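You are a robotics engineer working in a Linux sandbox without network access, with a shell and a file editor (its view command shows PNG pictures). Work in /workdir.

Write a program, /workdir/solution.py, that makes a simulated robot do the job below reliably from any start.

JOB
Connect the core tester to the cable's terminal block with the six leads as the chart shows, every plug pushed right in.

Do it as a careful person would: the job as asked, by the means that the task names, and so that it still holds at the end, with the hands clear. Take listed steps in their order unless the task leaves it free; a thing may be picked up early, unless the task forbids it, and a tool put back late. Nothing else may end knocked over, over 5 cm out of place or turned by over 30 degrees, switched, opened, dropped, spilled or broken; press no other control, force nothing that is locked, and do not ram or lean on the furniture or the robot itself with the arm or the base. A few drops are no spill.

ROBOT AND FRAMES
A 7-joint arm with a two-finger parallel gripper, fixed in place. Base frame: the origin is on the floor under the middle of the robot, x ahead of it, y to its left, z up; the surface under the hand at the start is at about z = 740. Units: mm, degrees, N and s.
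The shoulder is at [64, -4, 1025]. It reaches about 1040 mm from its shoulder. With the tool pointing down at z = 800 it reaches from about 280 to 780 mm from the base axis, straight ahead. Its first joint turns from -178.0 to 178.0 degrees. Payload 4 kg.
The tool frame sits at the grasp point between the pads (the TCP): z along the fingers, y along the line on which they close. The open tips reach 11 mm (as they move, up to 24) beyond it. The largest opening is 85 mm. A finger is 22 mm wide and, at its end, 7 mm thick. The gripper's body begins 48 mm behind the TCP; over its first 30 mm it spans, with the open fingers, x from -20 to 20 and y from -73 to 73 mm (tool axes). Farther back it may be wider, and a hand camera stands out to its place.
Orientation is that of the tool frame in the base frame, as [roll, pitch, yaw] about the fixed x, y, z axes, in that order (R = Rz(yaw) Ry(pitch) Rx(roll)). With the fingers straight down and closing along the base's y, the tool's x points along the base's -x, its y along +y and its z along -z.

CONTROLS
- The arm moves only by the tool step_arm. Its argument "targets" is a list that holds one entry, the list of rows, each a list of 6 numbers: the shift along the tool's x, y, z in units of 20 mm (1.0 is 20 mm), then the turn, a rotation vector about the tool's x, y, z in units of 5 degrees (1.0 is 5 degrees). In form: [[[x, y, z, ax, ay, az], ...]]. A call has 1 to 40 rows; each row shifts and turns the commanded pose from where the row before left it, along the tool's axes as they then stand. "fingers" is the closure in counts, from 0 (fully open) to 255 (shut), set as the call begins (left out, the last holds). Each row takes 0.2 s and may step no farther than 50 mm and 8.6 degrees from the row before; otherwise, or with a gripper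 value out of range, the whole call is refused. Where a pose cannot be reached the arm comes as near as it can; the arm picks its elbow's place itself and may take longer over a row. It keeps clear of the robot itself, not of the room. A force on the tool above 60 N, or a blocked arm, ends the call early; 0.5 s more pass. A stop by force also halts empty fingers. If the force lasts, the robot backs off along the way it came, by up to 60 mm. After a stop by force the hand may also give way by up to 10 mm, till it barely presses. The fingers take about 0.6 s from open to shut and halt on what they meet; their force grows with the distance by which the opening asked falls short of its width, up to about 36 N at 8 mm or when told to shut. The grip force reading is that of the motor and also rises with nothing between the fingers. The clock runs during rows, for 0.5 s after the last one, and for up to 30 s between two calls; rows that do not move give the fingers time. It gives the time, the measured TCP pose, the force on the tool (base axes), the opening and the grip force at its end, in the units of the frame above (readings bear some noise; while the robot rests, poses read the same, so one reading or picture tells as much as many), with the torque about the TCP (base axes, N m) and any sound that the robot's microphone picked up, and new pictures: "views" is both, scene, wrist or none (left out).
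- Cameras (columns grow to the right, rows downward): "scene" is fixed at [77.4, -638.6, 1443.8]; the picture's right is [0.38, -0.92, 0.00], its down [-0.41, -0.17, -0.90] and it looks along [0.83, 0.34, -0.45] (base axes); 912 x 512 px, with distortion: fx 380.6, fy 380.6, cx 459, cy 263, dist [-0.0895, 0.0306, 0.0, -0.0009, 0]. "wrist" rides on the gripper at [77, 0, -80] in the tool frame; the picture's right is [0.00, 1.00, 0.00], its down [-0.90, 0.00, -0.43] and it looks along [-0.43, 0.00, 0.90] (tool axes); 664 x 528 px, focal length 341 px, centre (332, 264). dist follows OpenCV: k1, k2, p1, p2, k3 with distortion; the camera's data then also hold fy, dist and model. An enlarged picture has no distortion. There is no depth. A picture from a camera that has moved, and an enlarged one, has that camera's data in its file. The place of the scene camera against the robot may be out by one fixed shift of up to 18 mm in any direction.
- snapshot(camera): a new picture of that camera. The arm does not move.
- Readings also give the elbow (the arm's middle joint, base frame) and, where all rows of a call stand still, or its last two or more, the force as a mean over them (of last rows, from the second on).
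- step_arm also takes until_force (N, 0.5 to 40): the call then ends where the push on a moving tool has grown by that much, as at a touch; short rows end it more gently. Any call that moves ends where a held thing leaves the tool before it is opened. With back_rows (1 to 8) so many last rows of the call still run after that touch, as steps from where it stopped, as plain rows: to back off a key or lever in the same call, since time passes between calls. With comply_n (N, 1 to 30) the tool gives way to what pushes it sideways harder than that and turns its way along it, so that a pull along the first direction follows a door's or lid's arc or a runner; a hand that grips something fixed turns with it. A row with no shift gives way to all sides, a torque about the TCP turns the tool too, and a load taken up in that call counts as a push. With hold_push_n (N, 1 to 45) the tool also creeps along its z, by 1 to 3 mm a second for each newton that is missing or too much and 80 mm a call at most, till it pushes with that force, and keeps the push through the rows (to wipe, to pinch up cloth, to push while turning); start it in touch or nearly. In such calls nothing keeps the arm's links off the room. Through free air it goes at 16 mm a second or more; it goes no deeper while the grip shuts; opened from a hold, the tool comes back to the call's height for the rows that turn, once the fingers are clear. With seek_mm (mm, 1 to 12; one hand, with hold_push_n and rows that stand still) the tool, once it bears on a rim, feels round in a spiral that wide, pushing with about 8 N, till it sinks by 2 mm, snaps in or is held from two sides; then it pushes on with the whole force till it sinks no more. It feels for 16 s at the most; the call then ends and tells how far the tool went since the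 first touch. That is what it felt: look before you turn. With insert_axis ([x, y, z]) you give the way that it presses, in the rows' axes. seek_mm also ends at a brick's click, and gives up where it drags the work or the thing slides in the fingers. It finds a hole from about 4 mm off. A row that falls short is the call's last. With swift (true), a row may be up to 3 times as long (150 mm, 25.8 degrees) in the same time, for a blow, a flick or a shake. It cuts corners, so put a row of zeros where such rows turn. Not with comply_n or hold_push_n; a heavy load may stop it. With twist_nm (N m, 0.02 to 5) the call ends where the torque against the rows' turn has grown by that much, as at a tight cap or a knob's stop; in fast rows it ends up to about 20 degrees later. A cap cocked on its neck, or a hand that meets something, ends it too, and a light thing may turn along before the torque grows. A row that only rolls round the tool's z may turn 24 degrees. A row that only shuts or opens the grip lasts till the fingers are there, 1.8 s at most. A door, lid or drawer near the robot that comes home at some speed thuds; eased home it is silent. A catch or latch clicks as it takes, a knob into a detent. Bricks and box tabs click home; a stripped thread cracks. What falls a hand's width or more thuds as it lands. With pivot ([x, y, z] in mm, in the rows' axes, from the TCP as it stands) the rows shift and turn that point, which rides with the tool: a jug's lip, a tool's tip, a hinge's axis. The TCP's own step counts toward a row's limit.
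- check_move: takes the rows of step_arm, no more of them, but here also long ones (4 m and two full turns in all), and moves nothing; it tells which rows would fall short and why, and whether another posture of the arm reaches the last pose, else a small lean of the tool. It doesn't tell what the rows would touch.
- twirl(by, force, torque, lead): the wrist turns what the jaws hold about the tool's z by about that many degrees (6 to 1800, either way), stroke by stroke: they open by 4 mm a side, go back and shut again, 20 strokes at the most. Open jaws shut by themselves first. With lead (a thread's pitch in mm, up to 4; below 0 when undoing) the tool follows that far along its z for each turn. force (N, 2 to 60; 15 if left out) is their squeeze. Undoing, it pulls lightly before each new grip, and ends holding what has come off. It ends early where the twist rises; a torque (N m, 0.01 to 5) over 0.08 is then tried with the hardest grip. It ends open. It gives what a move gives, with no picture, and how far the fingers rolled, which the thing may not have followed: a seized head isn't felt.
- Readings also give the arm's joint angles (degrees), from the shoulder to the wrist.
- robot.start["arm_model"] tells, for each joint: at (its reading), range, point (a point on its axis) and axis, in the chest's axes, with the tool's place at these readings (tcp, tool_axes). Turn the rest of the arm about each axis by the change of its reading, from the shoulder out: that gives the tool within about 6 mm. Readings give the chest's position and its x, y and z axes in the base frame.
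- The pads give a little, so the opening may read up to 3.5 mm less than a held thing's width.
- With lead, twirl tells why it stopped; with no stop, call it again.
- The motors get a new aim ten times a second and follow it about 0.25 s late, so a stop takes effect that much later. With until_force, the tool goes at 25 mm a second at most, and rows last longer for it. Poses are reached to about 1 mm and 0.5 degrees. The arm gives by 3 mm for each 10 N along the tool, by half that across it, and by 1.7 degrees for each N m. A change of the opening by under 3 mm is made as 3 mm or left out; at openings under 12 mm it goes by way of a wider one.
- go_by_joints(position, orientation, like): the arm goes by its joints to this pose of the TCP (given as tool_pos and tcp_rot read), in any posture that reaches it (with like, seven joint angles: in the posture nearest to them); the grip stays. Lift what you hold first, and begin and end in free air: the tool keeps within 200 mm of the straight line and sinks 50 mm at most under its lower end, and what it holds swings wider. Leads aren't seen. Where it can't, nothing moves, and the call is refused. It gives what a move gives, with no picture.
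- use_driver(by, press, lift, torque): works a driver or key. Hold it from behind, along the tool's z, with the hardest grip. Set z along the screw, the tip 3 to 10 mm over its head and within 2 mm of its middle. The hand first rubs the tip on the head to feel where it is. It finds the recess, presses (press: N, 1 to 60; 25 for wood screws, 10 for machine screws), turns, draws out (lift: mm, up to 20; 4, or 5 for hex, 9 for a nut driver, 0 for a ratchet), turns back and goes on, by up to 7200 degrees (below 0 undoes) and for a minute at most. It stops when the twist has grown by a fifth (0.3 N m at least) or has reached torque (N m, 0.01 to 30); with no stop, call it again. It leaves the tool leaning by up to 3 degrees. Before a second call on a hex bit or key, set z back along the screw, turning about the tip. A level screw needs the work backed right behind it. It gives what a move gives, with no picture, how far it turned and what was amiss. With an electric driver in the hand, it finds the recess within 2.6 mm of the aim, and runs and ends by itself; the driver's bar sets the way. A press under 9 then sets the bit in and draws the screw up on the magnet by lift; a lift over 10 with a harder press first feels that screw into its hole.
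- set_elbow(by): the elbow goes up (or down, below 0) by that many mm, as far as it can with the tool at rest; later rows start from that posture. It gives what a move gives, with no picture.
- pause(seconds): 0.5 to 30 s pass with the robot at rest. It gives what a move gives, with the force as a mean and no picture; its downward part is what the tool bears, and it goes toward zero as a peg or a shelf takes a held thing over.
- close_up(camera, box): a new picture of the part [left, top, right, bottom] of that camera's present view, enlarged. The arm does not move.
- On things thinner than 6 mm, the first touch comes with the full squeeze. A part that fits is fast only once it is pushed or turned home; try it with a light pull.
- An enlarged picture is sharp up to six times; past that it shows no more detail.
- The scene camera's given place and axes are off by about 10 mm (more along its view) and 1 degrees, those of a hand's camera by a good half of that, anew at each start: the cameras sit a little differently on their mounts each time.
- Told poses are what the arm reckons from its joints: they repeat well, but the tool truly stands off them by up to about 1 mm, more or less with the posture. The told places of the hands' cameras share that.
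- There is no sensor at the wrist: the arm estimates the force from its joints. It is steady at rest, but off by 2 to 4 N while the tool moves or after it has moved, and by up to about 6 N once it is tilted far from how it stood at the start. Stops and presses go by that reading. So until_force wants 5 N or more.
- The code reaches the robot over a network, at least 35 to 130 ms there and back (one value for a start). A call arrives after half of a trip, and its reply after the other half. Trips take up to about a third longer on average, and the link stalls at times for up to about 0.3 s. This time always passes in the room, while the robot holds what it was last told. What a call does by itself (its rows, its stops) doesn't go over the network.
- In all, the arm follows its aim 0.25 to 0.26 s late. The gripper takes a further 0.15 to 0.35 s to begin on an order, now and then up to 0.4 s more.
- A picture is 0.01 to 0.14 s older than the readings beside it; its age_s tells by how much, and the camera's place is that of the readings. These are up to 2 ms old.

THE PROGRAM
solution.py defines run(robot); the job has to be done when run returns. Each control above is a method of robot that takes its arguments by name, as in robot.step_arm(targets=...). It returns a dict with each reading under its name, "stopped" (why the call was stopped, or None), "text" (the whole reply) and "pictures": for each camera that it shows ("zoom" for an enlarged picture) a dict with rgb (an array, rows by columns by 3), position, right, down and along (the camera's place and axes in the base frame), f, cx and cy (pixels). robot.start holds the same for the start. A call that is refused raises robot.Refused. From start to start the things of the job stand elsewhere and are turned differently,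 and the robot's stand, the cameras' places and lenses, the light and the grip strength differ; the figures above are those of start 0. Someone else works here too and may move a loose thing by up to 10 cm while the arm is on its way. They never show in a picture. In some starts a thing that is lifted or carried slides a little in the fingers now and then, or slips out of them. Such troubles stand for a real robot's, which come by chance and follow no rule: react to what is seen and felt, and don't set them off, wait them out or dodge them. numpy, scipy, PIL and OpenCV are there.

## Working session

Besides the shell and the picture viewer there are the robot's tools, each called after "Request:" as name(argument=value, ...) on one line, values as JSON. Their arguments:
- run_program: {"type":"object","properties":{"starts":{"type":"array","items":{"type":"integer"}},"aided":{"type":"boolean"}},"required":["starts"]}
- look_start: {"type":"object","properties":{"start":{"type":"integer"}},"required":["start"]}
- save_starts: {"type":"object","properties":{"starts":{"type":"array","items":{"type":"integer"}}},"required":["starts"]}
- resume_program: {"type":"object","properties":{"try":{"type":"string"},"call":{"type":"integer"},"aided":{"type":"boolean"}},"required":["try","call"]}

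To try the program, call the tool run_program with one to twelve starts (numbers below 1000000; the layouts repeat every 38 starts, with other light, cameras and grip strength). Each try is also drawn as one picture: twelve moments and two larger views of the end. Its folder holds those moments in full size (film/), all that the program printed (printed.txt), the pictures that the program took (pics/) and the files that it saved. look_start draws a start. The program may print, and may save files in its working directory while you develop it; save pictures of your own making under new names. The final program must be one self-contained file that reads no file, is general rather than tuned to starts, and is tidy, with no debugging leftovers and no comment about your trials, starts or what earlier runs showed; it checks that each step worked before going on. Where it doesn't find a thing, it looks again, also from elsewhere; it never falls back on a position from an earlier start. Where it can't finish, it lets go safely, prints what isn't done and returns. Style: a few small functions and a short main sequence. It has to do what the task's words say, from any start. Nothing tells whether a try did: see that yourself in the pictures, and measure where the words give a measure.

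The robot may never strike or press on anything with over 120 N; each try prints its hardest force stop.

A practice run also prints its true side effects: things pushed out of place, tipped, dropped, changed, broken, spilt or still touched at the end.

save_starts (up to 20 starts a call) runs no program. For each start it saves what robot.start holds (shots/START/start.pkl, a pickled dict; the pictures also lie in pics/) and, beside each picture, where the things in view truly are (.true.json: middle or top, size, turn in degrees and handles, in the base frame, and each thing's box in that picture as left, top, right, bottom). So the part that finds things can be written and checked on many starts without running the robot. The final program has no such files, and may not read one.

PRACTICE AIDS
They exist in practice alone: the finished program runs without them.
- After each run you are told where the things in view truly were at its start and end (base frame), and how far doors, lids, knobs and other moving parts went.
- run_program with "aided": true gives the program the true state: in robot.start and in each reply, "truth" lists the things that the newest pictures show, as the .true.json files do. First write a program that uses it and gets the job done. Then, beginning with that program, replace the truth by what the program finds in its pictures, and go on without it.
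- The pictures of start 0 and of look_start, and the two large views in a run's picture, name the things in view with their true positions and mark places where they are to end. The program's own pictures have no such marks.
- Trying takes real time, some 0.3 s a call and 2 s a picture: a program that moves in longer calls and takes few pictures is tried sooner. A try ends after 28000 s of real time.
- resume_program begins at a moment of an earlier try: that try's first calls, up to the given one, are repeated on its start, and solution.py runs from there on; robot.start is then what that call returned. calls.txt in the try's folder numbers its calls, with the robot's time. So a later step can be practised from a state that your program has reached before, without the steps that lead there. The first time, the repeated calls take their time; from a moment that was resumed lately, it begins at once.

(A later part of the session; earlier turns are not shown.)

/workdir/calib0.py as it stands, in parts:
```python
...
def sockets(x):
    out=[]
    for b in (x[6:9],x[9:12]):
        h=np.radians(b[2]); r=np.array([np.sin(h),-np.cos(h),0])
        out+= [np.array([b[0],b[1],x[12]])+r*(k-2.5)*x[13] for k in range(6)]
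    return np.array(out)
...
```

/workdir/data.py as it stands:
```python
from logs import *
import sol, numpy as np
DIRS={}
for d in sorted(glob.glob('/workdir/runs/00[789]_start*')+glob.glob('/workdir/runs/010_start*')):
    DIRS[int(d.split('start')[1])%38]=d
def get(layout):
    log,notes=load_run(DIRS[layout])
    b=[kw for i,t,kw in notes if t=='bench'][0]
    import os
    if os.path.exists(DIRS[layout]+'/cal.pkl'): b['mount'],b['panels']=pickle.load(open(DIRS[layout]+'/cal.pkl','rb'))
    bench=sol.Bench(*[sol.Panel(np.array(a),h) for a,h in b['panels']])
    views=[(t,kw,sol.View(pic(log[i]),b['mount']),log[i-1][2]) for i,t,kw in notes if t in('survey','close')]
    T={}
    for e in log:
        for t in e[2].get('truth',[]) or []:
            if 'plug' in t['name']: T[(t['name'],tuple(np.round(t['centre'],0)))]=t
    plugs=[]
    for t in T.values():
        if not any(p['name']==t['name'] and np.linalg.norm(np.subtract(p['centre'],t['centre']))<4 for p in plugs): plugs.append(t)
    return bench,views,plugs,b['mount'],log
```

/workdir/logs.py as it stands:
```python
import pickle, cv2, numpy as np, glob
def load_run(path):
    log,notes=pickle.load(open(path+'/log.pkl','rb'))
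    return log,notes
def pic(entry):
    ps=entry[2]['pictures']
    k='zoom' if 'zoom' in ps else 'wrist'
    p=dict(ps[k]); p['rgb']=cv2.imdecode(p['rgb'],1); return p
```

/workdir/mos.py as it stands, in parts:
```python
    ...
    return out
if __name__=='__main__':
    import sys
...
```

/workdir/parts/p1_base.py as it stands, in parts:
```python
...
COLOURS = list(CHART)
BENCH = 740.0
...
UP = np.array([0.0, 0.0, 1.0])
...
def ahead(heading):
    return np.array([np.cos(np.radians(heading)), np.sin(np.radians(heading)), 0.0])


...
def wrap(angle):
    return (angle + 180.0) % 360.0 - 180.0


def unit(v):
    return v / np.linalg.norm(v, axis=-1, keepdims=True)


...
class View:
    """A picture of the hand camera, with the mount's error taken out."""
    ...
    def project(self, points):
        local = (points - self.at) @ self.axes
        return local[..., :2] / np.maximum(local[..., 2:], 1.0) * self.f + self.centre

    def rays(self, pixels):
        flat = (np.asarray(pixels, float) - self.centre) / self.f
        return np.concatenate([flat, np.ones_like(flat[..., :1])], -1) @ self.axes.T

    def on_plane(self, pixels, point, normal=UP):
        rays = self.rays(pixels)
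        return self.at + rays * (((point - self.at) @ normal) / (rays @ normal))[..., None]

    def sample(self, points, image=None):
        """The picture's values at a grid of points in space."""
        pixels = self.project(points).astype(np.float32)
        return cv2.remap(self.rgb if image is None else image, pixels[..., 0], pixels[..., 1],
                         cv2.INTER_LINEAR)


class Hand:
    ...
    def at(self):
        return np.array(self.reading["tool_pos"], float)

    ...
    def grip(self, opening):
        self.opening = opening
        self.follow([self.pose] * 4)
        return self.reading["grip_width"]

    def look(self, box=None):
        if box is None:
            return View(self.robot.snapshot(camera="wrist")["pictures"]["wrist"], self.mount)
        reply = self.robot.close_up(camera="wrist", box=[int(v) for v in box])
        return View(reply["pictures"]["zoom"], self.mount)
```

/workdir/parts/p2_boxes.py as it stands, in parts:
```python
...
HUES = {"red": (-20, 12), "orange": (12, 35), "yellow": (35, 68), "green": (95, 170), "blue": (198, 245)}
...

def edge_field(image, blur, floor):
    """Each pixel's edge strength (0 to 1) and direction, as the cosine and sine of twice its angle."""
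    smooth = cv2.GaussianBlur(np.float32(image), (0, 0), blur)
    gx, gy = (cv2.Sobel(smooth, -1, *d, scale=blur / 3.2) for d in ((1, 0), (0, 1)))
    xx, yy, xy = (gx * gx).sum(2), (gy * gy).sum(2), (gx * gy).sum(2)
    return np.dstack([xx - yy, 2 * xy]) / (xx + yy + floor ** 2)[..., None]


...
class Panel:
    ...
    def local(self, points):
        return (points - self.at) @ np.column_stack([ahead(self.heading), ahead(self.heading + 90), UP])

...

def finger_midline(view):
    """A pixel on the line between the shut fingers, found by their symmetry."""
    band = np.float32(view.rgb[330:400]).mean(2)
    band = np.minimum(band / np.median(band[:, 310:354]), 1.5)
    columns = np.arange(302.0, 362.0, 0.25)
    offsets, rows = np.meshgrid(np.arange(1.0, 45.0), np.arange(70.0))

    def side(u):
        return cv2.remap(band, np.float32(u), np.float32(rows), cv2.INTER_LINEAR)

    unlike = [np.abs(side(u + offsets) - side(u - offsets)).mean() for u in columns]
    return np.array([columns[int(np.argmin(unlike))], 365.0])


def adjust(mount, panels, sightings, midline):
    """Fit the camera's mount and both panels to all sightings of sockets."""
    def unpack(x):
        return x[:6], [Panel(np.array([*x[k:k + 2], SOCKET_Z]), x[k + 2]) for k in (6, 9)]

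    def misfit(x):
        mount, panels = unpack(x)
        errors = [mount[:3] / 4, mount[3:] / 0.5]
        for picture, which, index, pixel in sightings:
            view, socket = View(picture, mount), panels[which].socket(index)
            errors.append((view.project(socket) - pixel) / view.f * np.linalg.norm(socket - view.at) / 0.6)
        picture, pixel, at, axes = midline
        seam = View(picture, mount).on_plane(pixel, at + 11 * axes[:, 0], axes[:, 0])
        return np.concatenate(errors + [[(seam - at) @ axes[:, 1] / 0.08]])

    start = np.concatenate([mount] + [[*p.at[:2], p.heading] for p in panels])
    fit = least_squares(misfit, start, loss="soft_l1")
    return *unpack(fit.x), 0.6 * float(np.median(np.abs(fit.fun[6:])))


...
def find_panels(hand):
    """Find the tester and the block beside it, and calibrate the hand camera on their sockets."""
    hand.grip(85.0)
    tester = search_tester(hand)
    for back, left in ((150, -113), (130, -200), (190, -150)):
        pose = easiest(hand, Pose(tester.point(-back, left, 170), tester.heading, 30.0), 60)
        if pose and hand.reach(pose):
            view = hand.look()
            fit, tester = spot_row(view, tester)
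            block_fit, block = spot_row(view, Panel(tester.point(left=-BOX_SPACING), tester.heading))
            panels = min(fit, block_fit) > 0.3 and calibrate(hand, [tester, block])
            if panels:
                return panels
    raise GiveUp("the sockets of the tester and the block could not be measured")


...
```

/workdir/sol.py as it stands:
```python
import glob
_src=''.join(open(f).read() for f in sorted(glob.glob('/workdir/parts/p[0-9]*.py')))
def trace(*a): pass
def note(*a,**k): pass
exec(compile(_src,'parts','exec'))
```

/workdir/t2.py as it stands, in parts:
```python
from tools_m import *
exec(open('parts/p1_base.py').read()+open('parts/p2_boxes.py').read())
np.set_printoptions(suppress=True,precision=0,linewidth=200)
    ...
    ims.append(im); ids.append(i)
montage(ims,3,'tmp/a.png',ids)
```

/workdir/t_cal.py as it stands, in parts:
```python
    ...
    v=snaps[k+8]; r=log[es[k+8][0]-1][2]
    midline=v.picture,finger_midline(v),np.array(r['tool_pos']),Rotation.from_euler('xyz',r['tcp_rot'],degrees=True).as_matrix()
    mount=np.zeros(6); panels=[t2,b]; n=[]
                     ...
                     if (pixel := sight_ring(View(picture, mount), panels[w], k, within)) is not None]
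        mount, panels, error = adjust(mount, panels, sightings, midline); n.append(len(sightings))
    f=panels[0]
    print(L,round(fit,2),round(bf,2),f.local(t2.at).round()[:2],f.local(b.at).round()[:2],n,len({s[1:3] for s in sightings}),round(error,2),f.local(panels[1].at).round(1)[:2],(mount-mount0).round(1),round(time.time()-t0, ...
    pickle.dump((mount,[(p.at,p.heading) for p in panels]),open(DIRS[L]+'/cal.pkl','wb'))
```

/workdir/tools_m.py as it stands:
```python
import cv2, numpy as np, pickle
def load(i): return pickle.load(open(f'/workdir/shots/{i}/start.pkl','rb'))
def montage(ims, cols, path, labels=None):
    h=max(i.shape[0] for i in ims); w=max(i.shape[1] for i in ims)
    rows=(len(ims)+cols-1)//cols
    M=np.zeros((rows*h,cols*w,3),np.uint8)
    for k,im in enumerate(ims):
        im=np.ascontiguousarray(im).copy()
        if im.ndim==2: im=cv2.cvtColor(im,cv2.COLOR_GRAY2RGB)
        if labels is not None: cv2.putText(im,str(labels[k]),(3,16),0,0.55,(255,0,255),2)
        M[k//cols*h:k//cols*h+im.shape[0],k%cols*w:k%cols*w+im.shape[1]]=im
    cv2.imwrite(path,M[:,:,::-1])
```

```bash
cd /workdir && python3 - <<'EOF'
s=open('parts/p2_boxes.py').read()
a=s.index('HUES ='); b=s.index('def edge_field')
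s=s[:a]+'''HUES = {"red": (-25, 11), "orange": (11, 31), "yellow": (31, 80), "green": (100, 170), "blue": (198, 245)}


def colour_masks(rgb, grey):
    """A mask for each lead colour (gold counts as yellow); grey is the colour of the bench."""
    hue, sat, val = cv2.split(cv2.cvtColor(np.float32(rgb / grey), cv2.COLOR_RGB2HSV))
    vivid = (sat * val > 0.42) & (sat > 0.24)
    masks = {name: vivid & ((hue - low) % 360 < high - low) for name, (low, high) in HUES.items()}
    masks["white"] = ~vivid & (val * (1 - sat) > min(1.55, 225 / grey.max()))
    return masks


'''+s[b:]
open('parts/p2_boxes.py','w').write(s)
EOF
cat > parts/p25_plugs.py <<'EOF'
# ---------------------------------------------------------------- plugs

def prism(sides, *rings):
    turn = np.arange(sides) * 2 * np.pi / sides
    return np.array([[along, radius * np.cos(a), radius * np.sin(a)] for along, radius in rings for a in turn])


# Sleeve, body and pin of a plug, along its axis from its middle.
PIN_TIP, BODY_FRONT, SHOULDER_AT, SLEEVE_END, PLUG_RADIUS = 28.0, 10.0, -18.0, -28.0, 7.0
PLUG_PARTS = (prism(10, (SLEEVE_END, 2.7), (SHOULDER_AT, 4.2)),
              prism(8, (SHOULDER_AT, 6.3), (SHOULDER_AT + 0.7, PLUG_RADIUS), (BODY_FRONT, PLUG_RADIUS)),
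              prism(12, (BODY_FRONT, 2.0), (PIN_TIP, 2.0)))
LYING_Z = BENCH + 6.8


@dataclass(eq=False)
class Plug:
    colour: str
    at: np.ndarray
    heading: float
    pitch: float = 0.0
    roll: float = 0.0
    fit: float = 0.0

    @property
    def axes(self):
        return Rotation.from_euler("xyz", [self.roll, -self.pitch, self.heading], degrees=True).as_matrix()

    def point(self, along):
        return self.at + along * self.axes[:, 0]

    def moved(self, by):
        """Shifted forward, left and up, and turned in heading, pitch and roll."""
        at = self.at + by[0] * ahead(self.heading) + by[1] * ahead(self.heading + 90) + by[2] * UP
        return replace(self, at=at, heading=self.heading + by[3], pitch=self.pitch + by[4], roll=self.roll + by[5])


def outline(view, plug):
    """Points of the plug on its outline in the picture, and the outline's normals there."""
    hulls, points, normals = [], [], []
    for corners in PLUG_PARTS:
        pixels = np.float32(view.project(plug.at + corners @ plug.axes.T))
        order = cv2.convexHull(pixels, returnPoints=False).ravel()
        hulls.append((corners[order], pixels[order]))
    spacing = 1.2 * view.f / np.linalg.norm(plug.at - view.at)
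    for corners, pixels in hulls:
        for a, b, p, q in zip(corners, np.roll(corners, 1, 0), pixels, np.roll(pixels, 1, 0)):
            count = int(np.linalg.norm(q - p) / spacing + 0.7) if max(a[0], b[0]) > SLEEVE_END else 0
            for part in (np.arange(count) + 0.5) / max(count, 1):
                pixel = tuple(map(float, p + (q - p) * part))
                if all(other is pixels or cv2.pointPolygonTest(other, pixel, True) < -spacing / 3 for _, other in hulls):
                    points.append(a + (b - a) * part)
                    normals.append(unit(q - p)[::-1] * [1, -1])
    return np.array(points).reshape(-1, 3), np.array(normals).reshape(-1, 2)


def shading_free(rgb):
    """The picture in channels where changes of colour count for more than changes of shade."""
    logs = np.log(cv2.GaussianBlur(np.float32(rgb), (0, 0), 0.8) + 25)
    return logs - 0.7 * logs.mean(2, keepdims=True)


def fit_plug(view, image, guess, slack, reaches=(2.0, 1.2, 0.7, 0.5)):
    """Move the guess, within about the slack of each of its six ways, till its outline lies on edges."""
    change, scale = np.zeros(6), view.f / np.linalg.norm(guess.at - view.at)

    def pixels(by):
        plug = guess.moved(by)
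        return view.project(plug.at + points @ plug.axes.T)

    for reach in reaches:
        points, normals = outline(view, guess.moved(change))
        if len(points) < 12:
            return replace(guess, fit=0.0)
        steps = np.linspace(-1, 1, 25) * max(reach * scale, 2.0)
        here = pixels(change)
        line = np.float32(here[:, None] + normals[:, None] * steps[:, None])
        profile = cv2.remap(image, line[..., 0], line[..., 1], cv2.INTER_CUBIC, borderMode=cv2.BORDER_REPLICATE)
        slope = np.linalg.norm(np.gradient(profile, steps, axis=1), axis=2)
        peak = (slope * np.exp(-0.8 * np.linspace(-1, 1, 25) ** 2)).argmax(1)
        near = np.exp(-0.5 * ((steps - steps[peak, None]) / 1.2) ** 2) * slope ** 2 + 1e-12
        miss = (near * steps).sum(1) / near.sum(1) / scale
        weight = np.minimum(slope.max(1) / 0.04, 1.0) ** 2
        moves = np.stack([((pixels(change + 0.1 * way) - here) * normals).sum(1) for way in np.eye(6)], 1) / (0.1 * scale)
        step = np.zeros(6)
        for _ in range(5):
            trust = weight / (1 + ((miss - moves @ step) / (0.3 * reach)) ** 2)
            stiff = (moves.T * trust) / 0.3 ** 2
            step = np.linalg.solve(stiff @ moves + np.diag(1 / np.square(slack)), stiff @ miss - change / np.square(slack))
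        change = change + step
    return replace(guess.moved(change), fit=float(trust.mean()))


# Probes on a plug as seen from any side: along, across, and what it counts to find its colour there.
PROBES = np.array([(s, t, 1.0) for s in (-15, -10, -4, 2, 7) for t in (-4.5, 0, 4.5)]
                  + [(-22, 0, 1.0), (-26, 0, 1.5), (-32, 0, 1.5), (-37, 0, 1.0), (34, 0, -1.0), (38, 0, -1.0)]
                  + [(s, t, -1.0) for s in (-28, -24, 17, 21, 26) for t in (-6.5, 6.5)]
                  + [(s, t, -0.5) for s in (-14, -4, 6) for t in (-10, 10)])
PIN_PROBES = np.array([(s, 0, 1.5) for s in (18, 22, 25)])


def plug_scores(view, masks, colour, middles, headings):
    """How much each place and heading looks like a plug of that colour, 1 at the most."""
    along = np.array([ahead(h) for h in headings])[None, :, None]
    across = unit(np.cross(along, (middles - view.at)[:, None, None]))
    total = 0.0
    for probes, mask in ((PROBES, masks[colour]), (PIN_PROBES, masks["yellow"])):
        points = middles[:, None, None] + along * probes[:, :1] + across * probes[:, 1:2]
        found = view.sample(points.reshape(len(middles), -1, 3), mask).reshape(points.shape[:3])
        total = total + found @ probes[:, 2]
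    return total / (PROBES[:, 2].clip(0).sum() + PIN_PROBES[:, 2].sum())


def lying_plugs(view, masks):
    """The plugs that lie on the bench in this picture."""
    image, plugs, headings = shading_free(view.rgb), [], np.arange(0.0, 360.0, 10.0)
    soft = {name: cv2.GaussianBlur(np.float32(mask), (0, 0), 0.7) for name, mask in masks.items()}
    for colour in COLOURS:
        depth = cv2.distanceTransform(np.uint8(soft[colour] > 0.4), cv2.DIST_L2, 5)
        rows, columns = np.nonzero(depth > 2)
        middles = view.on_plane(np.column_stack([columns, rows]), LYING_Z * UP)
        middles = middles[depth[rows, columns] * np.linalg.norm(middles - view.at, axis=1) / view.f > 4.0]
        middles = middles[np.unique(np.round(middles / 1.5), axis=0, return_index=True)[1]][:3000]
        scores = plug_scores(view, soft, colour, middles, headings) if len(middles) else np.zeros((1, 1))
        while scores.max() > 0.62:
            place, turn = np.unravel_index(scores.argmax(), scores.shape)
            plug = fit_plug(view, image, Plug(colour, middles[place], headings[turn]), [3, 3, 0.4, 10, 1, 5])
            plugs.append(replace(plug, fit=plug.fit * scores.max()))
            offset = (middles - middles[place]) @ Plug(colour, plug.at, headings[turn]).axes
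            scores[(np.abs(offset[:, 0] + 4) < 24) & (np.abs(offset[:, 1]) < 10)] = 0
    return plugs


EOF
cat > t_det.py <<'EOF'
from data import *
from sol import *
import time,sys
def open_mask(view,bench,r):
    at=np.array(r['tool_pos']); axes=Rotation.from_euler('xyz',r['tcp_rot'],degrees=True).as_matrix()
    h,w=view.rgb.shape[:2]
    px=np.dstack(np.meshgrid(np.arange(w),np.arange(h)))
    P=view.on_plane(px,BENCH*UP); loc=bench.frame.local(P)
    m=(loc[...,0]>bench.FRONT+4)&(loc[...,0]<bench.BACK)&(np.abs(loc[...,1])<bench.SIDE-5)&(np.linalg.norm(P-view.at,axis=-1)<600)&(view.rays(px)[...,2]<0)
    m&=px[...,1]<view.project(at+axes@[11,0,24])[1]-4
    m=np.uint8(m)
    for low,high in bench.SOLIDS:
        g=np.stack(np.meshgrid(*np.linspace(np.maximum(low-2,[-999,-999,0]),high+2,7).T),-1).reshape(-1,3)
        pts=bench.frame.point(*g.T); pts=pts[(pts-view.at)@view.axes[:,2]>20]
        if len(pts): cv2.fillConvexPoly(m,cv2.convexHull(np.int32(view.project(pts))),0)
    return m>0
if __name__=='__main__':
  E=[];miss=[];fp=[];tt=[]
  for L in range(38):
    bench,views,plugs,mount,log=get(L)
    for n,(tag,kw,v,r) in enumerate(views):
        if tag!='survey': continue
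        t0=time.time()
        m=open_mask(v,bench,r)
        if m.sum()<2000: continue
        grey=np.median(v.rgb[m],0)
        masks={k:x&m for k,x in colour_masks(v.rgb,grey).items()}
        found=lying_plugs(v,masks); tt.append(time.time()-t0)
        used=set()
        for t in plugs:
            c=np.array(t['centre']); col=t['name'].split()[0]
            near=[p for p in found if p.colour==col and np.linalg.norm(p.at-c)<9]
            if near:
                p=near[0]; used.add(id(p)); e=(p.at-c)@p.axes
                E.append([L,n,np.linalg.norm(c-v.at),e[0],e[1],wrap(p.heading-t['yaw']-90),p.fit,COLOURS.index(col)])
            else:
                pts=np.array([c+s*ahead(t['yaw']+90) for s in(-38,0,30)])
                if v.sample(pts[None],np.float32(m)).min()>0.99: miss.append((L,n,col,round(np.linalg.norm(c-v.at)),v.project(c).round().tolist()))
        for p in found:
            if id(p) not in used and sum(t['name'].startswith(p.colour) for t in plugs)>=2: fp.append((L,n,p.colour,round(p.fit,2),v.project(p.at).round().tolist()))
  E=np.array(E); print(len(E),'time',np.mean(tt),np.max(tt))
  for j in (3,4,5,6): print(np.percentile(E[:,j],[0,1,10,50,90,99,100]).round(2))
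  print('flipped',E[np.abs(E[:,5])>12][:,[0,1,2,5,6,7]].round(1).tolist())
  print('miss',len(miss),miss[:40]); print('fp',len(fp),fp[:40])
EOF
python3 t_det.py
```

```text
852 time 0.15552332885283277 0.25315380096435547
[-8.66 -4.67 -1.13 -0.08  0.83  2.48  4.64]
[-1.97 -1.58 -0.81  0.04  0.85  6.15  8.08]
[-1.7982e+02 -1.6500e+00 -9.2000e-01 -7.0000e-02  8.0000e-01  1.7905e+02
  1.7996e+02]
[0.06 0.19 0.28 0.41 0.52 0.61 0.66]
flipped [[3.0, 4.0, 410.7, 180.0, 0.4, 4.0], [3.0, 5.0, 337.5, -179.7, 0.6, 4.0], [3.0, 5.0, 325.9, 180.0, 0.6, 4.0], [3.0, 6.0, 321.6, 179.4, 0.4, 4.0], [3.0, 6.0, 323.2, 179.6, 0.5, 4.0], [15.0, 5.0, 361.0, 179.6, 0.4, 1.0], [15.0, 5.0, 373.9, 179.6, 0.4, 1.0], [15.0, 6.0, 406.3, 179.8, 0.3, 1.0], [15.0, 6.0, 430.3, 179.5, 0.3, 1.0], [16.0, 5.0, 361.4, 179.1, 0.3, 1.0], [16.0, 5.0, 376.2, 178.7, 0.4, 1.0], [16.0, 6.0, 413.5, -179.8, 0.3, 1.0], [16.0, 6.0, 438.8, 179.0, 0.3, 1.0]]
miss 2 [(0, 6, 'yellow', 358, [337.0, 267.0]), (6, 5, 'yellow', 343, [278.0, 182.0])]
fp 32 [(0, 3, 'orange', np.float64(0.1), [588.0, 264.0]), (0, 5, 'yellow', np.float64(0.2), [446.0, 180.0]), (0, 5, 'yellow', np.float64(0.1), [424.0, 177.0]), (0, 6, 'yellow', np.float64(0.2), [310.0, 189.0]), (0, 6, 'yellow', np.float64(0.13), [341.0, 259.0]), (2, 5, 'yellow', np.float64(0.15), [336.0, 303.0]), (4, 6, 'yellow', np.float64(0.11), [186.0, 126.0]), (5, 6, 'yellow', np.float64(0.16), [111.0, 177.0]), (6, 5, 'yellow', np.float64(0.15), [270.0, 175.0]), (7, 3, 'yellow', np.float64(0.1), [15.0, 319.0]), (8, 1, 'red', np.float64(0.12), [341.0, 295.0]), (8, 2, 'red', np.float64(0.17), [459.0, 290.0]), (8, 5, 'yellow', np.float64(0.08), [500.0, 217.0]), (9, 6, 'yellow', np.float64(0.14), [272.0, 287.0]), (12, 5, 'yellow', np.float64(0.13), [347.0, 229.0]), (12, 6, 'yellow',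 np.float64(0.14), [225.0, 274.0]), (14, 2, 'white', np.float64(0.16), [401.0, 266.0]), (15, 5, 'yellow', np.float64(0.12), [256.0, 192.0]), (15, 6, 'yellow', np.float64(0.16), [144.0, 225.0]), (16, 5, 'yellow', np.float64(0.14), [228.0, 174.0]), (16, 6, 'yellow', np.float64(0.09), [115.0, 198.0]), (22, 5, 'yellow', np.float64(0.18), [378.0, 274.0]), (23, 5, 'yellow', np.float64(0.19), [355.0, 289.0]), (27, 5, 'yellow', np.float64(0.16), [337.0, 284.0]), (28, 2, 'red', np.float64(0.16), [371.0, 305.0]), (28, 2, 'red', np.float64(0.19), [405.0, 306.0]), (33, 3, 'yellow', np.float64(0.08), [38.0, 286.0]), (33, 4, 'yellow', np.float64(0.13), [440.0, 273.0]), (33, 6, 'yellow', np.float64(0.18), [269.0, 171.0]), (35, 0, 'blue', np.float64(0.1), [422.0, 290.0]), (36, 2, 'red', np.float64(0.12), [427.0, 291.0]), (37, 6, 'yellow', np.float64(0.12), [142.0, 224.0])]
```

```bash
cd /workdir && python3 - <<'EOF'
s=open('parts/p25_plugs.py').read()
s=s.replace("/ (0.3 * reach)) ** 2)","/ (0.3 * reach + 0.6 / scale)) ** 2)")
open('parts/p25_plugs.py','w').write(s)
EOF
cat > t_det2.py <<'EOF'
from t_det import *
from tools_m import montage
def draw(v,p,im,k,o):
    pts,_=outline(v,p)
    for q in (v.project(p.at+pts@p.axes.T)-o+0.5)*k-0.5: cv2.circle(im,(int(q[0]),int(q[1])),1,(255,0,255),-1)
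ims=[]
for L,n,px in [(0,5,(440,180)),(0,6,(337,260)),(2,5,(336,303)),(4,6,(186,126)),(6,5,(270,175)),(8,2,(459,290)),(12,5,(347,229)),(14,2,(401,266)),(0,3,(588,264)),(33,6,(269,171))]:
    bench,views,plugs,mount,log=get(L); tag,kw,v,r=views[n]
    m=open_mask(v,bench,r); grey=np.median(v.rgb[m],0)
    masks={k:x&m for k,x in colour_masks(v.rgb,grey).items()}
    o=np.array(px)-45; im=v.rgb.copy(); im[~m]//=2
    im=cv2.resize(im[o[1]:o[1]+90,o[0]:o[0]+90],None,fx=4,fy=4,interpolation=cv2.INTER_CUBIC)
    for p in lying_plugs(v,masks):
        draw(v,p,im,4,o); q=(v.project(p.at)-o)*4; cv2.putText(im,'%.2f'%p.fit,(int(q[0]),int(q[1])),0,.5,(0,0,0),2)
    ims.append(im)
montage(ims,5,'tmp/a.png')
EOF
python3 t_det2.py
```

```text
(no output)
```

View /workdir/tmp/a.png

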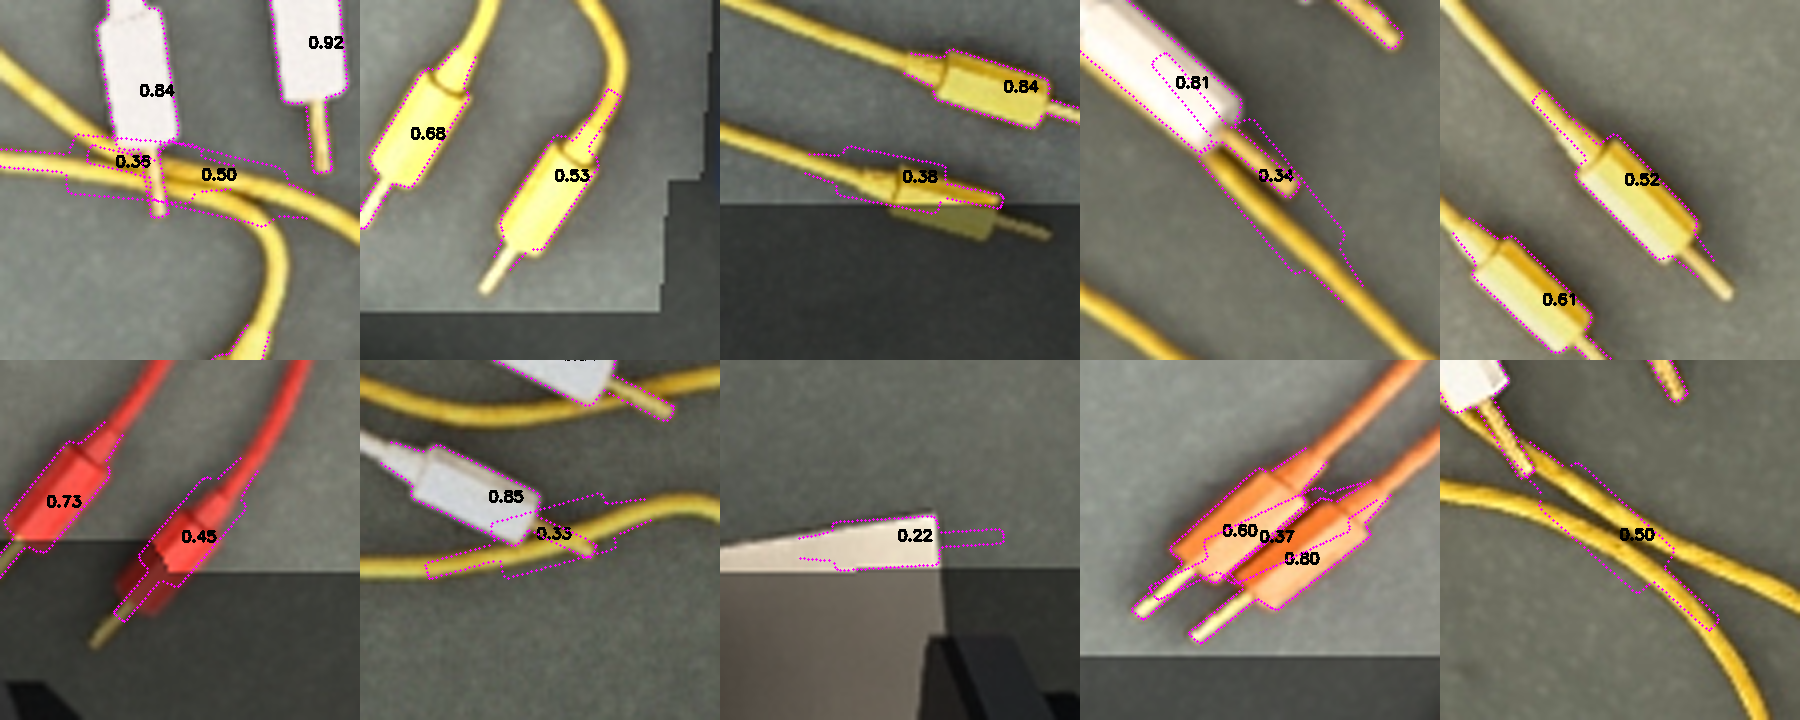

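```bash
cd /workdir && python3 - <<'EOF'
s=open('parts/p2_boxes.py').read()
s=s.replace('''(gold counts as yellow); grey''','''and one for gold; grey''')
s=s.replace('''    return masks

''','''    masks["gold"] = (sat * val > 0.2) & (val > 1.2) & (hue > 28) & (hue < 80)
    return masks

''',1)
open('parts/p2_boxes.py','w').write(s)
s=open('parts/p25_plugs.py').read()
s=s.replace('masks["yellow"])','masks["gold"])')
a=s.index('def lying_plugs')
s=s[:a]+'''def lying_plugs(view, masks, seen):
    """The plugs that lie on the bench where the picture shows it."""
    image, plugs, headings = shading_free(view.rgb), [], np.arange(0.0, 360.0, 10.0)
    soft = {name: cv2.GaussianBlur(np.float32(mask), (0, 0), 0.7) for name, mask in masks.items()}
    soft["yellow"] = np.maximum(soft["yellow"], soft["gold"])

    def fitted(guess):
        plug = fit_plug(view, image, guess, [3, 3, 0.4, 10, 1, 5])
        return replace(plug, fit=plug.fit * plug_scores(view, soft, plug.colour, plug.at[None], [plug.heading])[0, 0])

    for colour in COLOURS:
        depth = cv2.distanceTransform(np.uint8(soft[colour] > 0.4), cv2.DIST_L2, 5)
        rows, columns = np.nonzero((depth > 2) & seen)
        middles = view.on_plane(np.column_stack([columns, rows]), LYING_Z * UP)
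        middles = middles[depth[rows, columns] * np.linalg.norm(middles - view.at, axis=1) / view.f > 4.0]
        middles = middles[np.unique(np.round(middles / 1.5), axis=0, return_index=True)[1]][:3000]
        scores = plug_scores(view, soft, colour, middles, headings) if len(middles) else np.zeros((1, 1))
        while scores.max() > 0.62:
            place, turn = np.unravel_index(scores.argmax(), scores.shape)
            guess = Plug(colour, middles[place], headings[turn])
            plug = max(fitted(guess), fitted(guess.moved([-8, 0, 0, 180, 0, 0])), key=lambda p: p.fit)
            if plug.fit > 0.5 and all(np.linalg.norm(p.point(-4) - plug.point(-4)) > 11 for p in plugs):
                plugs.append(plug)
            offset = (middles - guess.at) @ guess.axes
            scores[(np.abs(offset[:, 0] + 4) < 24) & (np.abs(offset[:, 1]) < 10)] = 0
    return plugs


'''
open('parts/p25_plugs.py','w').write(s)
s=open('t_det.py').read()
s=s.replace("masks={k:x&m for k,x in colour_masks(v.rgb,grey).items()}","masks=colour_masks(v.rgb,grey)").replace("lying_plugs(v,masks)","lying_plugs(v,masks,m)").replace("round(p.fit,2)","float(round(p.fit,2))")
open('t_det.py','w').write(s)
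EOF
python3 t_det.py
```

```text
868 time 0.20639598279967344 0.3376893997192383
[-7.28 -2.26 -1.13 -0.14  0.8   2.62  4.85]
[-2.38 -1.58 -0.8   0.06  0.9   6.06  7.81]
[-1.7999e+02 -2.7800e+00 -1.1100e+00 -7.0000e-02  8.4000e-01  1.7909e+02
  1.7980e+02]
[0.52 0.6  0.78 0.88 0.92 0.94 0.96]
flipped [[3.0, 4.0, 410.7, -180.0, 0.8, 4.0], [3.0, 4.0, 400.9, 179.4, 0.8, 4.0], [3.0, 5.0, 337.5, -179.5, 0.9, 4.0], [3.0, 5.0, 325.9, -179.5, 0.9, 4.0], [3.0, 6.0, 321.6, 179.8, 0.8, 4.0], [3.0, 6.0, 323.2, 179.5, 0.9, 4.0], [15.0, 5.0, 361.0, 179.7, 0.9, 1.0], [15.0, 5.0, 373.9, 179.6, 0.9, 1.0], [15.0, 6.0, 406.3, 179.5, 0.9, 1.0], [15.0, 6.0, 430.3, 179.5, 0.9, 1.0], [16.0, 5.0, 361.4, 179.0, 0.8, 1.0], [16.0, 5.0, 376.2, 179.2, 0.9, 1.0], [16.0, 6.0, 413.5, 179.3, 0.8, 1.0], [16.0, 6.0, 438.8, 178.8, 0.8, 1.0]]
miss 0 []
fp 3 [(0, 6, 'yellow', 0.55, [319.0, 194.0]), (21, 1, 'yellow', 0.62, [245.0, 209.0]), (21, 2, 'yellow', 0.62, [382.0, 190.0])]
```

```bash
cd /workdir && cat >> t_det.py <<'EOF'
  print('big',E[(np.abs(E[:,4])>2.5)|((np.abs(E[:,3])>3))][:,[0,1,2,3,4,6,7]].round(1).tolist())
EOF
python3 t_det.py | tail -1; python3 - <<'EOF'
from data import *
for L in (21,):
    bench,views,plugs,mount,log=get(L)
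    for tag,kw,v,r in views[1:2]:
        cv2.imwrite('tmp/a.png',cv2.resize(v.rgb[130:290,160:340,::-1],None,fx=3,fy=3))
EOF
```

```text
big [[5.0, 6.0, 396.1, -5.2, -0.0, 0.6, 4.0], [14.0, 6.0, 371.1, -3.2, 1.8, 0.9, 1.0], [22.0, 6.0, 373.7, -3.5, 0.3, 0.7, 4.0], [27.0, 1.0, 331.1, -1.4, 7.3, 0.9, 0.0], [27.0, 1.0, 333.3, -1.4, 7.0, 0.8, 0.0], [27.0, 1.0, 373.4, 1.7, 6.3, 0.9, 3.0], [27.0, 1.0, 375.9, 1.2, 6.2, 0.9, 3.0], [27.0, 2.0, 336.4, 1.4, 7.8, 0.9, 0.0], [27.0, 2.0, 328.4, 1.2, 7.7, 0.9, 0.0], [27.0, 2.0, 395.3, 4.8, 5.8, 0.9, 3.0], [27.0, 2.0, 388.9, 4.0, 5.5, 0.9, 3.0], [27.0, 4.0, 385.8, 3.4, 5.0, 0.9, 2.0], [27.0, 4.0, 394.0, 2.9, 4.8, 0.9, 2.0], [27.0, 5.0, 378.6, -1.1, 5.3, 0.8, 1.0], [27.0, 5.0, 379.3, -1.0, 6.0, 0.8, 1.0], [27.0, 5.0, 343.9, 4.6, 5.7, 0.9, 2.0], [27.0, 5.0, 338.6, 4.7, 5.3, 0.9, 2.0], [27.0, 5.0, 336.3, 2.6, 6.3, 0.9, 4.0], [27.0, 5.0, 335.2, 2.7, 6.2, 0.9, 4.0], [27.0, 6.0, 331.6, 3.9, 5.8, 0.9, 2.0], [27.0, 6.0, 337.2, 4.0, 5.4, 0.9, 2.0], [27.0, 6.0, 357.0, 1.7, 5.9, 0.9, 4.0], [27.0, 6.0, 368.4, 2.2, 6.3, 0.8, 4.0], [29.0, 6.0, 416.9, -7.3, -0.1, 0.6, 1.0], [35.0, 0.0, 386.3, -3.8, -0.1, 0.8, 3.0], [35.0, 2.0, 312.7, -3.1, -0.5, 0.6, 0.0]]
```

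View /workdir/tmp/a.png

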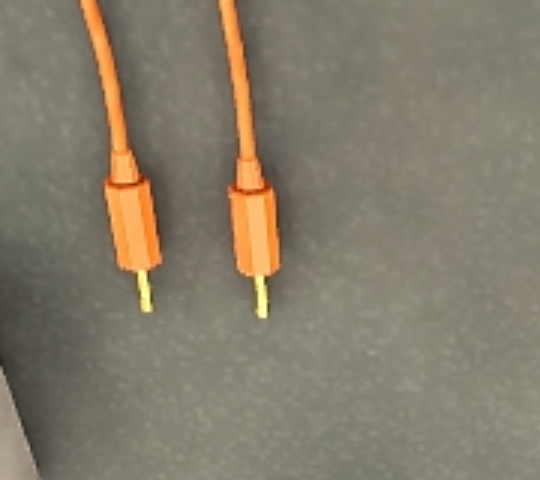

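```bash
cd /workdir && cat > t_cal2.py <<'EOF'
from data import *
from sol import *
from tools_m import montage
ims=[]
for L in range(38):
    bench,views,plugs,mount0,log=get(L)
    es=[(i,e) for i,e in enumerate(log) if e[0]=='snapshot']
    k=next(k for k,(i,e) in enumerate(es) if log[i-1][2]['grip_width']<1)
    v=View(pic(es[k][1]),mount0); m=finger_midline(v)
    im=v.rgb[270:440,262:402].copy(); cv2.circle(im,(int(m[0]-262+.5),95),2,(255,0,0),-1); ims.append(im)
montage(ims,13,'tmp/a.png',list(range(38)))
EOF
python3 t_cal2.py
```

```text
(no output)
```

View /workdir/tmp/a.png

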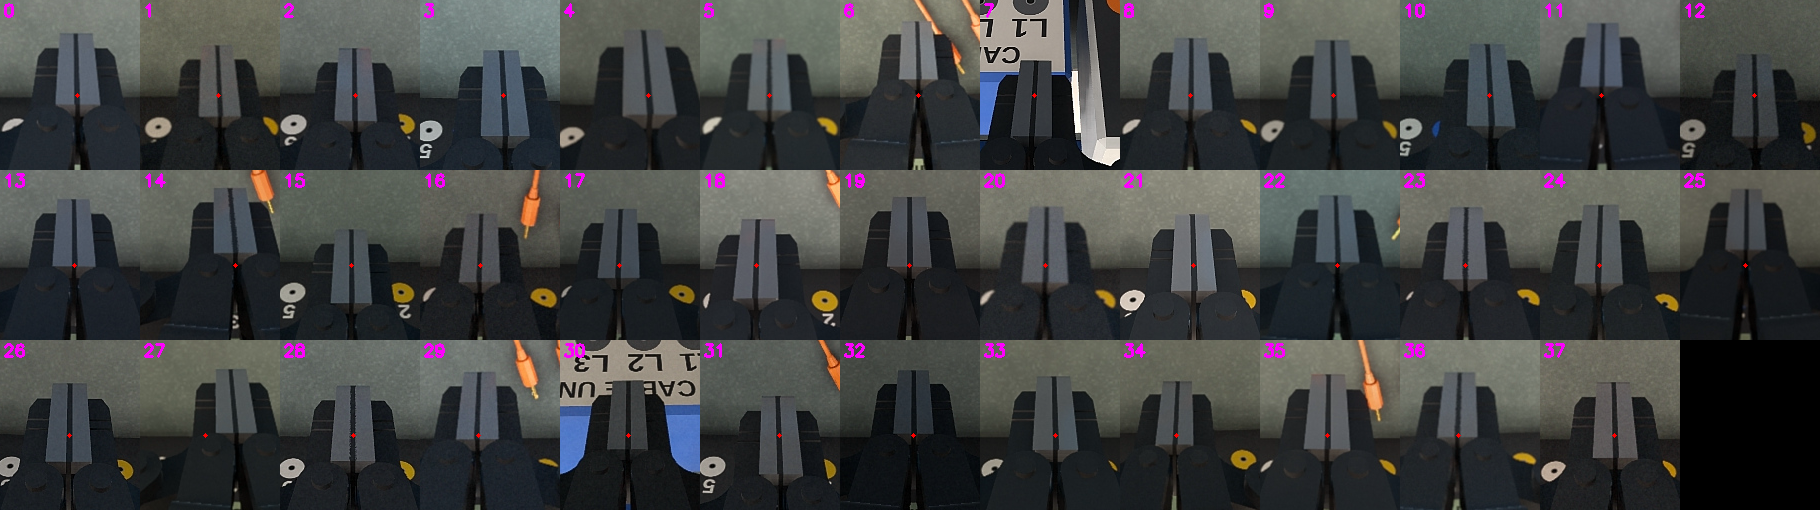

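```bash
cd /workdir && python3 - <<'EOF'
s=open('parts/p2_boxes.py').read()
a=s.index('def finger_midline'); b=s.index('def adjust')
s=s[:a]+'''def finger_seam(view, at, axes):
    """A pixel on the dark seam between the shut fingers."""
    across, along = np.meshgrid(np.arange(-120, 121) / 10, np.arange(-4.0, 19.0))
    profile = view.sample(at + np.dstack([np.full_like(across, 11), across, along]) @ axes.T).mean((0, 2))
    offsets = np.arange(-50, 51) / 10
    seam, flanks = np.exp(-(offsets / 1.0) ** 2), np.exp(-((np.abs(offsets) - 3) / 1.2) ** 2)
    shift = np.correlate(np.log(profile + 5), flanks / flanks.sum() - seam / seam.sum()).argmax() / 10 - 7
    return view.project(at + axes @ [11, shift, 7])


'''+s[b:]
s=s.replace('''        picture, pixel, at, axes = midline
        seam = View(picture, mount).on_plane(pixel, at + 11 * axes[:, 0], axes[:, 0])
        return np.concatenate(errors + [[(seam - at) @ axes[:, 1] / 0.08]])
''','''        for picture, pixel, at, axes in seams:
            seam = View(picture, mount).on_plane(pixel, at + 11 * axes[:, 0], axes[:, 0])
            errors.append([(seam - at) @ axes[:, 1] / 0.15])
        return np.concatenate(errors)
''').replace("def adjust(mount, panels, sightings, midline)","def adjust(mount, panels, sightings, seams)").replace("to all sightings of sockets.","to the sightings of sockets and of the fingers' seam.")
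s=s.replace('''    view = hand.look()
    midline = view.picture, finger_midline(view), hand.at, hand.axes
    hand.grip(85.0)
''','''    shut, at, axes, seams = hand.look().picture, hand.at, hand.axes, []
    hand.grip(85.0)
''').replace('''sightings, midline)
''','''sightings, seams)
        seams = [(shut, finger_seam(View(shut, hand.mount), at, axes), at, axes)]
''')
s=s.replace('"orange": (11, 31), "yellow": (31, 80)','"orange": (11, 34), "yellow": (34, 80)').replace("(hue > 28)","(hue > 30)")
open('parts/p2_boxes.py','w').write(s)
s=open('t_cal.py').read()
s=s.replace("midline=v.picture,finger_midline(v),np.array","seams=[]; shut=v.picture; at,axes=np.array").replace("sightings, midline); n.append(len(sightings))","sightings, seams); n.append(len(sightings)); seams=[(shut, finger_seam(View(shut, mount), at, axes), at, axes)]; m1=mount if within==13 else m1")
s=s[:s.index("    print(L,")]+"    print(L,round(error,2),(mount-mount0)[:3].round(1),round((mount-m1)[0],1),bench.frame.local(panels[0].at).round(1)[:2],end=' | ' if L%2==0 else '\\n')\n"+s[s.index("    pickle.dump"):]
open('t_cal.py','w').write(s)
s=open('parts/p25_plugs.py').read()
s=s.replace('''    soft["yellow"] = np.maximum(soft["yellow"], soft["gold"])
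''','''    soft["yellow"] = np.maximum(soft["yellow"], soft["gold"] - soft["orange"])
''').replace('''            plug = max(fitted(guess), fitted(guess.moved([-8, 0, 0, 180, 0, 0])), key=lambda p: p.fit)
            if plug.fit > 0.5 and all(np.linalg.norm(p.point(-4) - plug.point(-4)) > 11 for p in plugs):
                plugs.append(plug)
''','''            plugs += [fitted(guess), fitted(guess.moved([-8, 0, 0, 180, 0, 0]))]
''').replace('''    return plugs

''','''    return distinct(sorted((p for p in plugs if p.fit > 0.5), key=lambda p: -p.fit))


def distinct(plugs):
    """Of plugs in the same place, only the first."""
    return [p for k, p in enumerate(plugs) if all(np.linalg.norm(p.point(-4) - q.point(-4)) > 11 for q in plugs[:k])]

''')
open('parts/p25_plugs.py','w').write(s)
EOF
python3 t_cal.py; python3 t_det.py | cut -c1-400
```

```text
0 0.15 [-0.1 -0.  -0. ] 1.1 [ -0.  113.1] | 1 0.17 [0.2 0.1 0. ] -1.7 [1.000e-01 1.132e+02]
2 0.1 [0.1 0.1 0. ] 0.6 [  0. 113.] | 3 0.18 [-0.  0. -0.] -1.3 [ -0.  112.9]
4 0.11 [-0.1  0.  -0. ] -2.4 [ -0.  112.8] | 5 0.16 [ 0.  0. -0.] -0.7 [  0.  112.9]
6 0.13 [-0.3 -0.1 -0.1] -1.1 [-1.000e-01  1.129e+02] | 7 0.09 [-0.1 -0.1 -0. ] 0.7 [-1.000e-01  1.127e+02]
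8 0.29 [-0.1 -0.   0. ] 0.0 [ -0.  112.9] | 9 0.13 [-0.1 -0.1  0. ] -0.9 [ -0.  112.9]
10 0.16 [-0.1 -0.1 -0. ] 0.6 [-1.000e-01  1.128e+02] | 11 0.11 [ 0. -0. -0.] -0.4 [ -0.  112.9]
12 0.15 [-0.1  0.  -0. ] -0.6 [ -0. 113.] | 13 0.14 [-0.1 -0.1  0. ] -0.7 [  0.  112.8]
14 0.12 [-0.5 -0.1 -0.4] -6.0 [ -0.5 112.9] | 15 0.11 [-0.1 -0.  -0. ] -1.8 [ -0.  112.9]
16 0.16 [0.3 0.2 0. ] -1.2 [1.000e-01 1.131e+02] | 17 0.11 [0.4 0.2 0.1] -1.3 [1.000e-01 1.132e+02]
18 0.1 [0.1 0.1 0. ] 0.3 [  0.  113.1] | 19 0.12 [-0.3 -0.2 -0. ] 0.1 [-1.00e-01  1.13e+02]
20 0.13 [-0.1 -0.1 -0. ] 0.7 [ -0.  112.7] | 21 0.08 [-0.2 -0.   0. ] -0.4 [ -0.  112.8]
22 0.12 [-0.3 -0.1 -0.1] 0.3 [-1.000e-01  1.127e+02] | 23 0.1 [0.1 0.  0. ] 0.0 [  0. 113.]
24 0.11 [0.3 0.2 0. ] -0.9 [1.000e-01 1.131e+02] | 25 0.08 [-0.1 -0.   0. ] 0.4 [ -0.  112.8]
26 0.16 [0.4 0.2 0.1] -1.7 [1.000e-01 1.131e+02] | 27 0.2 [-9.2 -4.  -1.8] -0.7 [ -3.2 106.5]
28 0.17 [0.1 0.1 0. ] -0.5 [  0.  113.2] | 29 0.1 [0.3 0.1 0. ] -0.2 [1.000e-01 1.132e+02]
30 0.11 [-0.1 -0.1 -0. ] -2.3 [  0.  112.9] | 31 0.17 [0.  0.1 0. ] -0.5 [  0. 113.]
32 0.17 [-0.1 -0.  -0. ] -0.3 [ -0. 113.] | 33 0.13 [-0. -0.  0.] -1.0 [ -0. 113.]
34 0.13 [0.4 0.2 0.1] -0.8 [1.000e-01 1.132e+02] | 35 0.11 [-0.  -0.1 -0. ] -0.0 [ -0. 113.]
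36 0.11 [0.3 0.1 0. ] -0.6 [1.000e-01 1.132e+02] | 37 0.14 [-0. -0. -0.] -1.0 [  0. 113.]
869 time 0.20494718659192995 0.3392064571380615
[-5.23 -2.08 -1.14 -0.14  0.72  1.32  1.87]
[-2.56 -1.61 -0.82  0.04  0.88  1.86  2.2 ]
[-1.7994e+02 -2.8300e+00 -1.0900e+00 -8.0000e-02  8.3000e-01  1.7910e+02
  1.7971e+02]
[0.52 0.6  0.78 0.88 0.92 0.94 0.96]
flipped [[3.0, 4.0, 410.7, -179.9, 0.8, 4.0], [3.0, 4.0, 401.0, 179.5, 0.8, 4.0], [3.0, 5.0, 337.6, -179.6, 0.9, 4.0], [3.0, 5.0, 325.9, -179.5, 0.9, 4.0], [3.0, 6.0, 321.6, 179.7, 0.8, 4.0], [3.0, 6.0, 323.2, 179.5, 0.9, 4.0], [15.0, 5.0, 361.1, 179.7, 0.9, 1.0], [15.0, 5.0, 374.0, 179.5, 0.9, 1.0], [15.0, 6.0, 406.3, 179.5, 0.8, 1.0], [15.0, 6.0, 430.3, 179.3, 0.9, 1.0], [16.0, 5.0, 361.4, 179.1
miss 0 []
fp 1 [(0, 5, 'yellow', 0.57, [458.0, 184.0])]
big [[5.0, 6.0, 396.1, -5.2, 0.0, 0.6, 4.0], [10.0, 2.0, 371.6, 0.2, -2.6, 0.9, 3.0], [14.0, 6.0, 371.1, -3.4, 2.0, 0.9, 1.0], [14.0, 6.0, 384.1, -3.1, 1.6, 0.9, 1.0], [22.0, 6.0, 373.7, -3.5, 0.2, 0.7, 4.0], [35.0, 0.0, 386.3, -3.7, -0.0, 0.8, 3.0], [35.0, 2.0, 312.7, -3.0, -0.5, 0.6, 0.0]]
```

```bash
cd /workdir && sed -i 's|np.arange(-120, 121) / 10|np.arange(-150, 151) / 10|; s|argmax() / 10 - 7$|argmax() / 10 - 10|' parts/p2_boxes.py && grep -v "^view\|^calib" runs/010_start71/trace.txt | sed 's/F \[[^]]*\] w [0-9.]*//' | cut -c1-130 | tail -12; ls runs/010_start71/film | head -20 | tr '\n' ' '; python3 -c "
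import cv2,glob
f=sorted(glob.glob('/workdir/runs/010_start71/film/*'))
im=cv2.imread([x for x in f if x.endswith(('png','jpg'))][-2]); print(im.shape); cv2.imwrite('/workdir/tmp/a.png',im)"
```

```text
      #25 t30.9 n5 [322.6, 634.1, 983.3] [-179.9, 10.1, -134.9]  J [87, 57, 61, 42, 134, -87, -5]
      #27 t33.6 n10 [423.8, 353.6, 988.5] [-179.9, 0.0, -134.9]  J [78, 40, 64, 79, 145, -82, 30]
      #29 t36.5 n11 [640.1, 115.0, 988.9] [180.0, -0.1, -179.7]  J [36, 51, 65, 57, 135, -94, 14]
      #30 t37.4 n2 [639.5, 114.1, 988.1] [-180.0, 0.0, 179.8]  J [36, 51, 66, 58, 135, -94, 14]
      #32 t39.3 n6 [728.0, 158.9, 969.3] [179.8, 20.3, -165.2]  J [40, 51, 63, 66, 125, -69, 32]
      #34 t41.2 n6 [690.5, 275.8, 981.7] [180.0, 10.2, -165.3]  J [43, 57, 63, 44, 130, -87, 10]
      #36 t45.7 n17 [208.2, 608.9, 830.7] [179.9, 18.1, -166.3]  J [109, 59, 53, 74, 147, -56, -47]
      #37 t46.7 n2 [206.9, 608.3, 832.1] [179.8, 18.1, -166.3]  J [110, 59, 53, 74, 147, -56, -47]
      #39 t48.0 n3 [206.8, 608.2, 870.3] [179.9, 18.1, -165.8]  J [110, 56, 55, 72, 149, -61, -47]
      #40 t49.3 n28 [174.7, 513.2, 944.7] [180.0, 11.4, -165.8]  J [113, 38, 50, 86, 159, -63, -48] out of reach, approached as fa
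      #42 t53.2 n15 [616.7, 300.8, 832.2] [180.0, 18.1, -146.3]  J [44, 46, 29, 86, 142, -39, 35]
      #43 t54.1 n2 [617.1, 302.9, 832.6] [-180.0, 18.1, -145.8]  J [44, 47, 29, 85, 142, -39, 35]
00_0s.png 01_5s.png 02_11s.png 03_11s.png 04_20s.png 05_25s.png 06_31s.png 07_36s.png 08_46s.png 09_46s.png 10_53s.png 11_54s.png (400, 640, 3)
```

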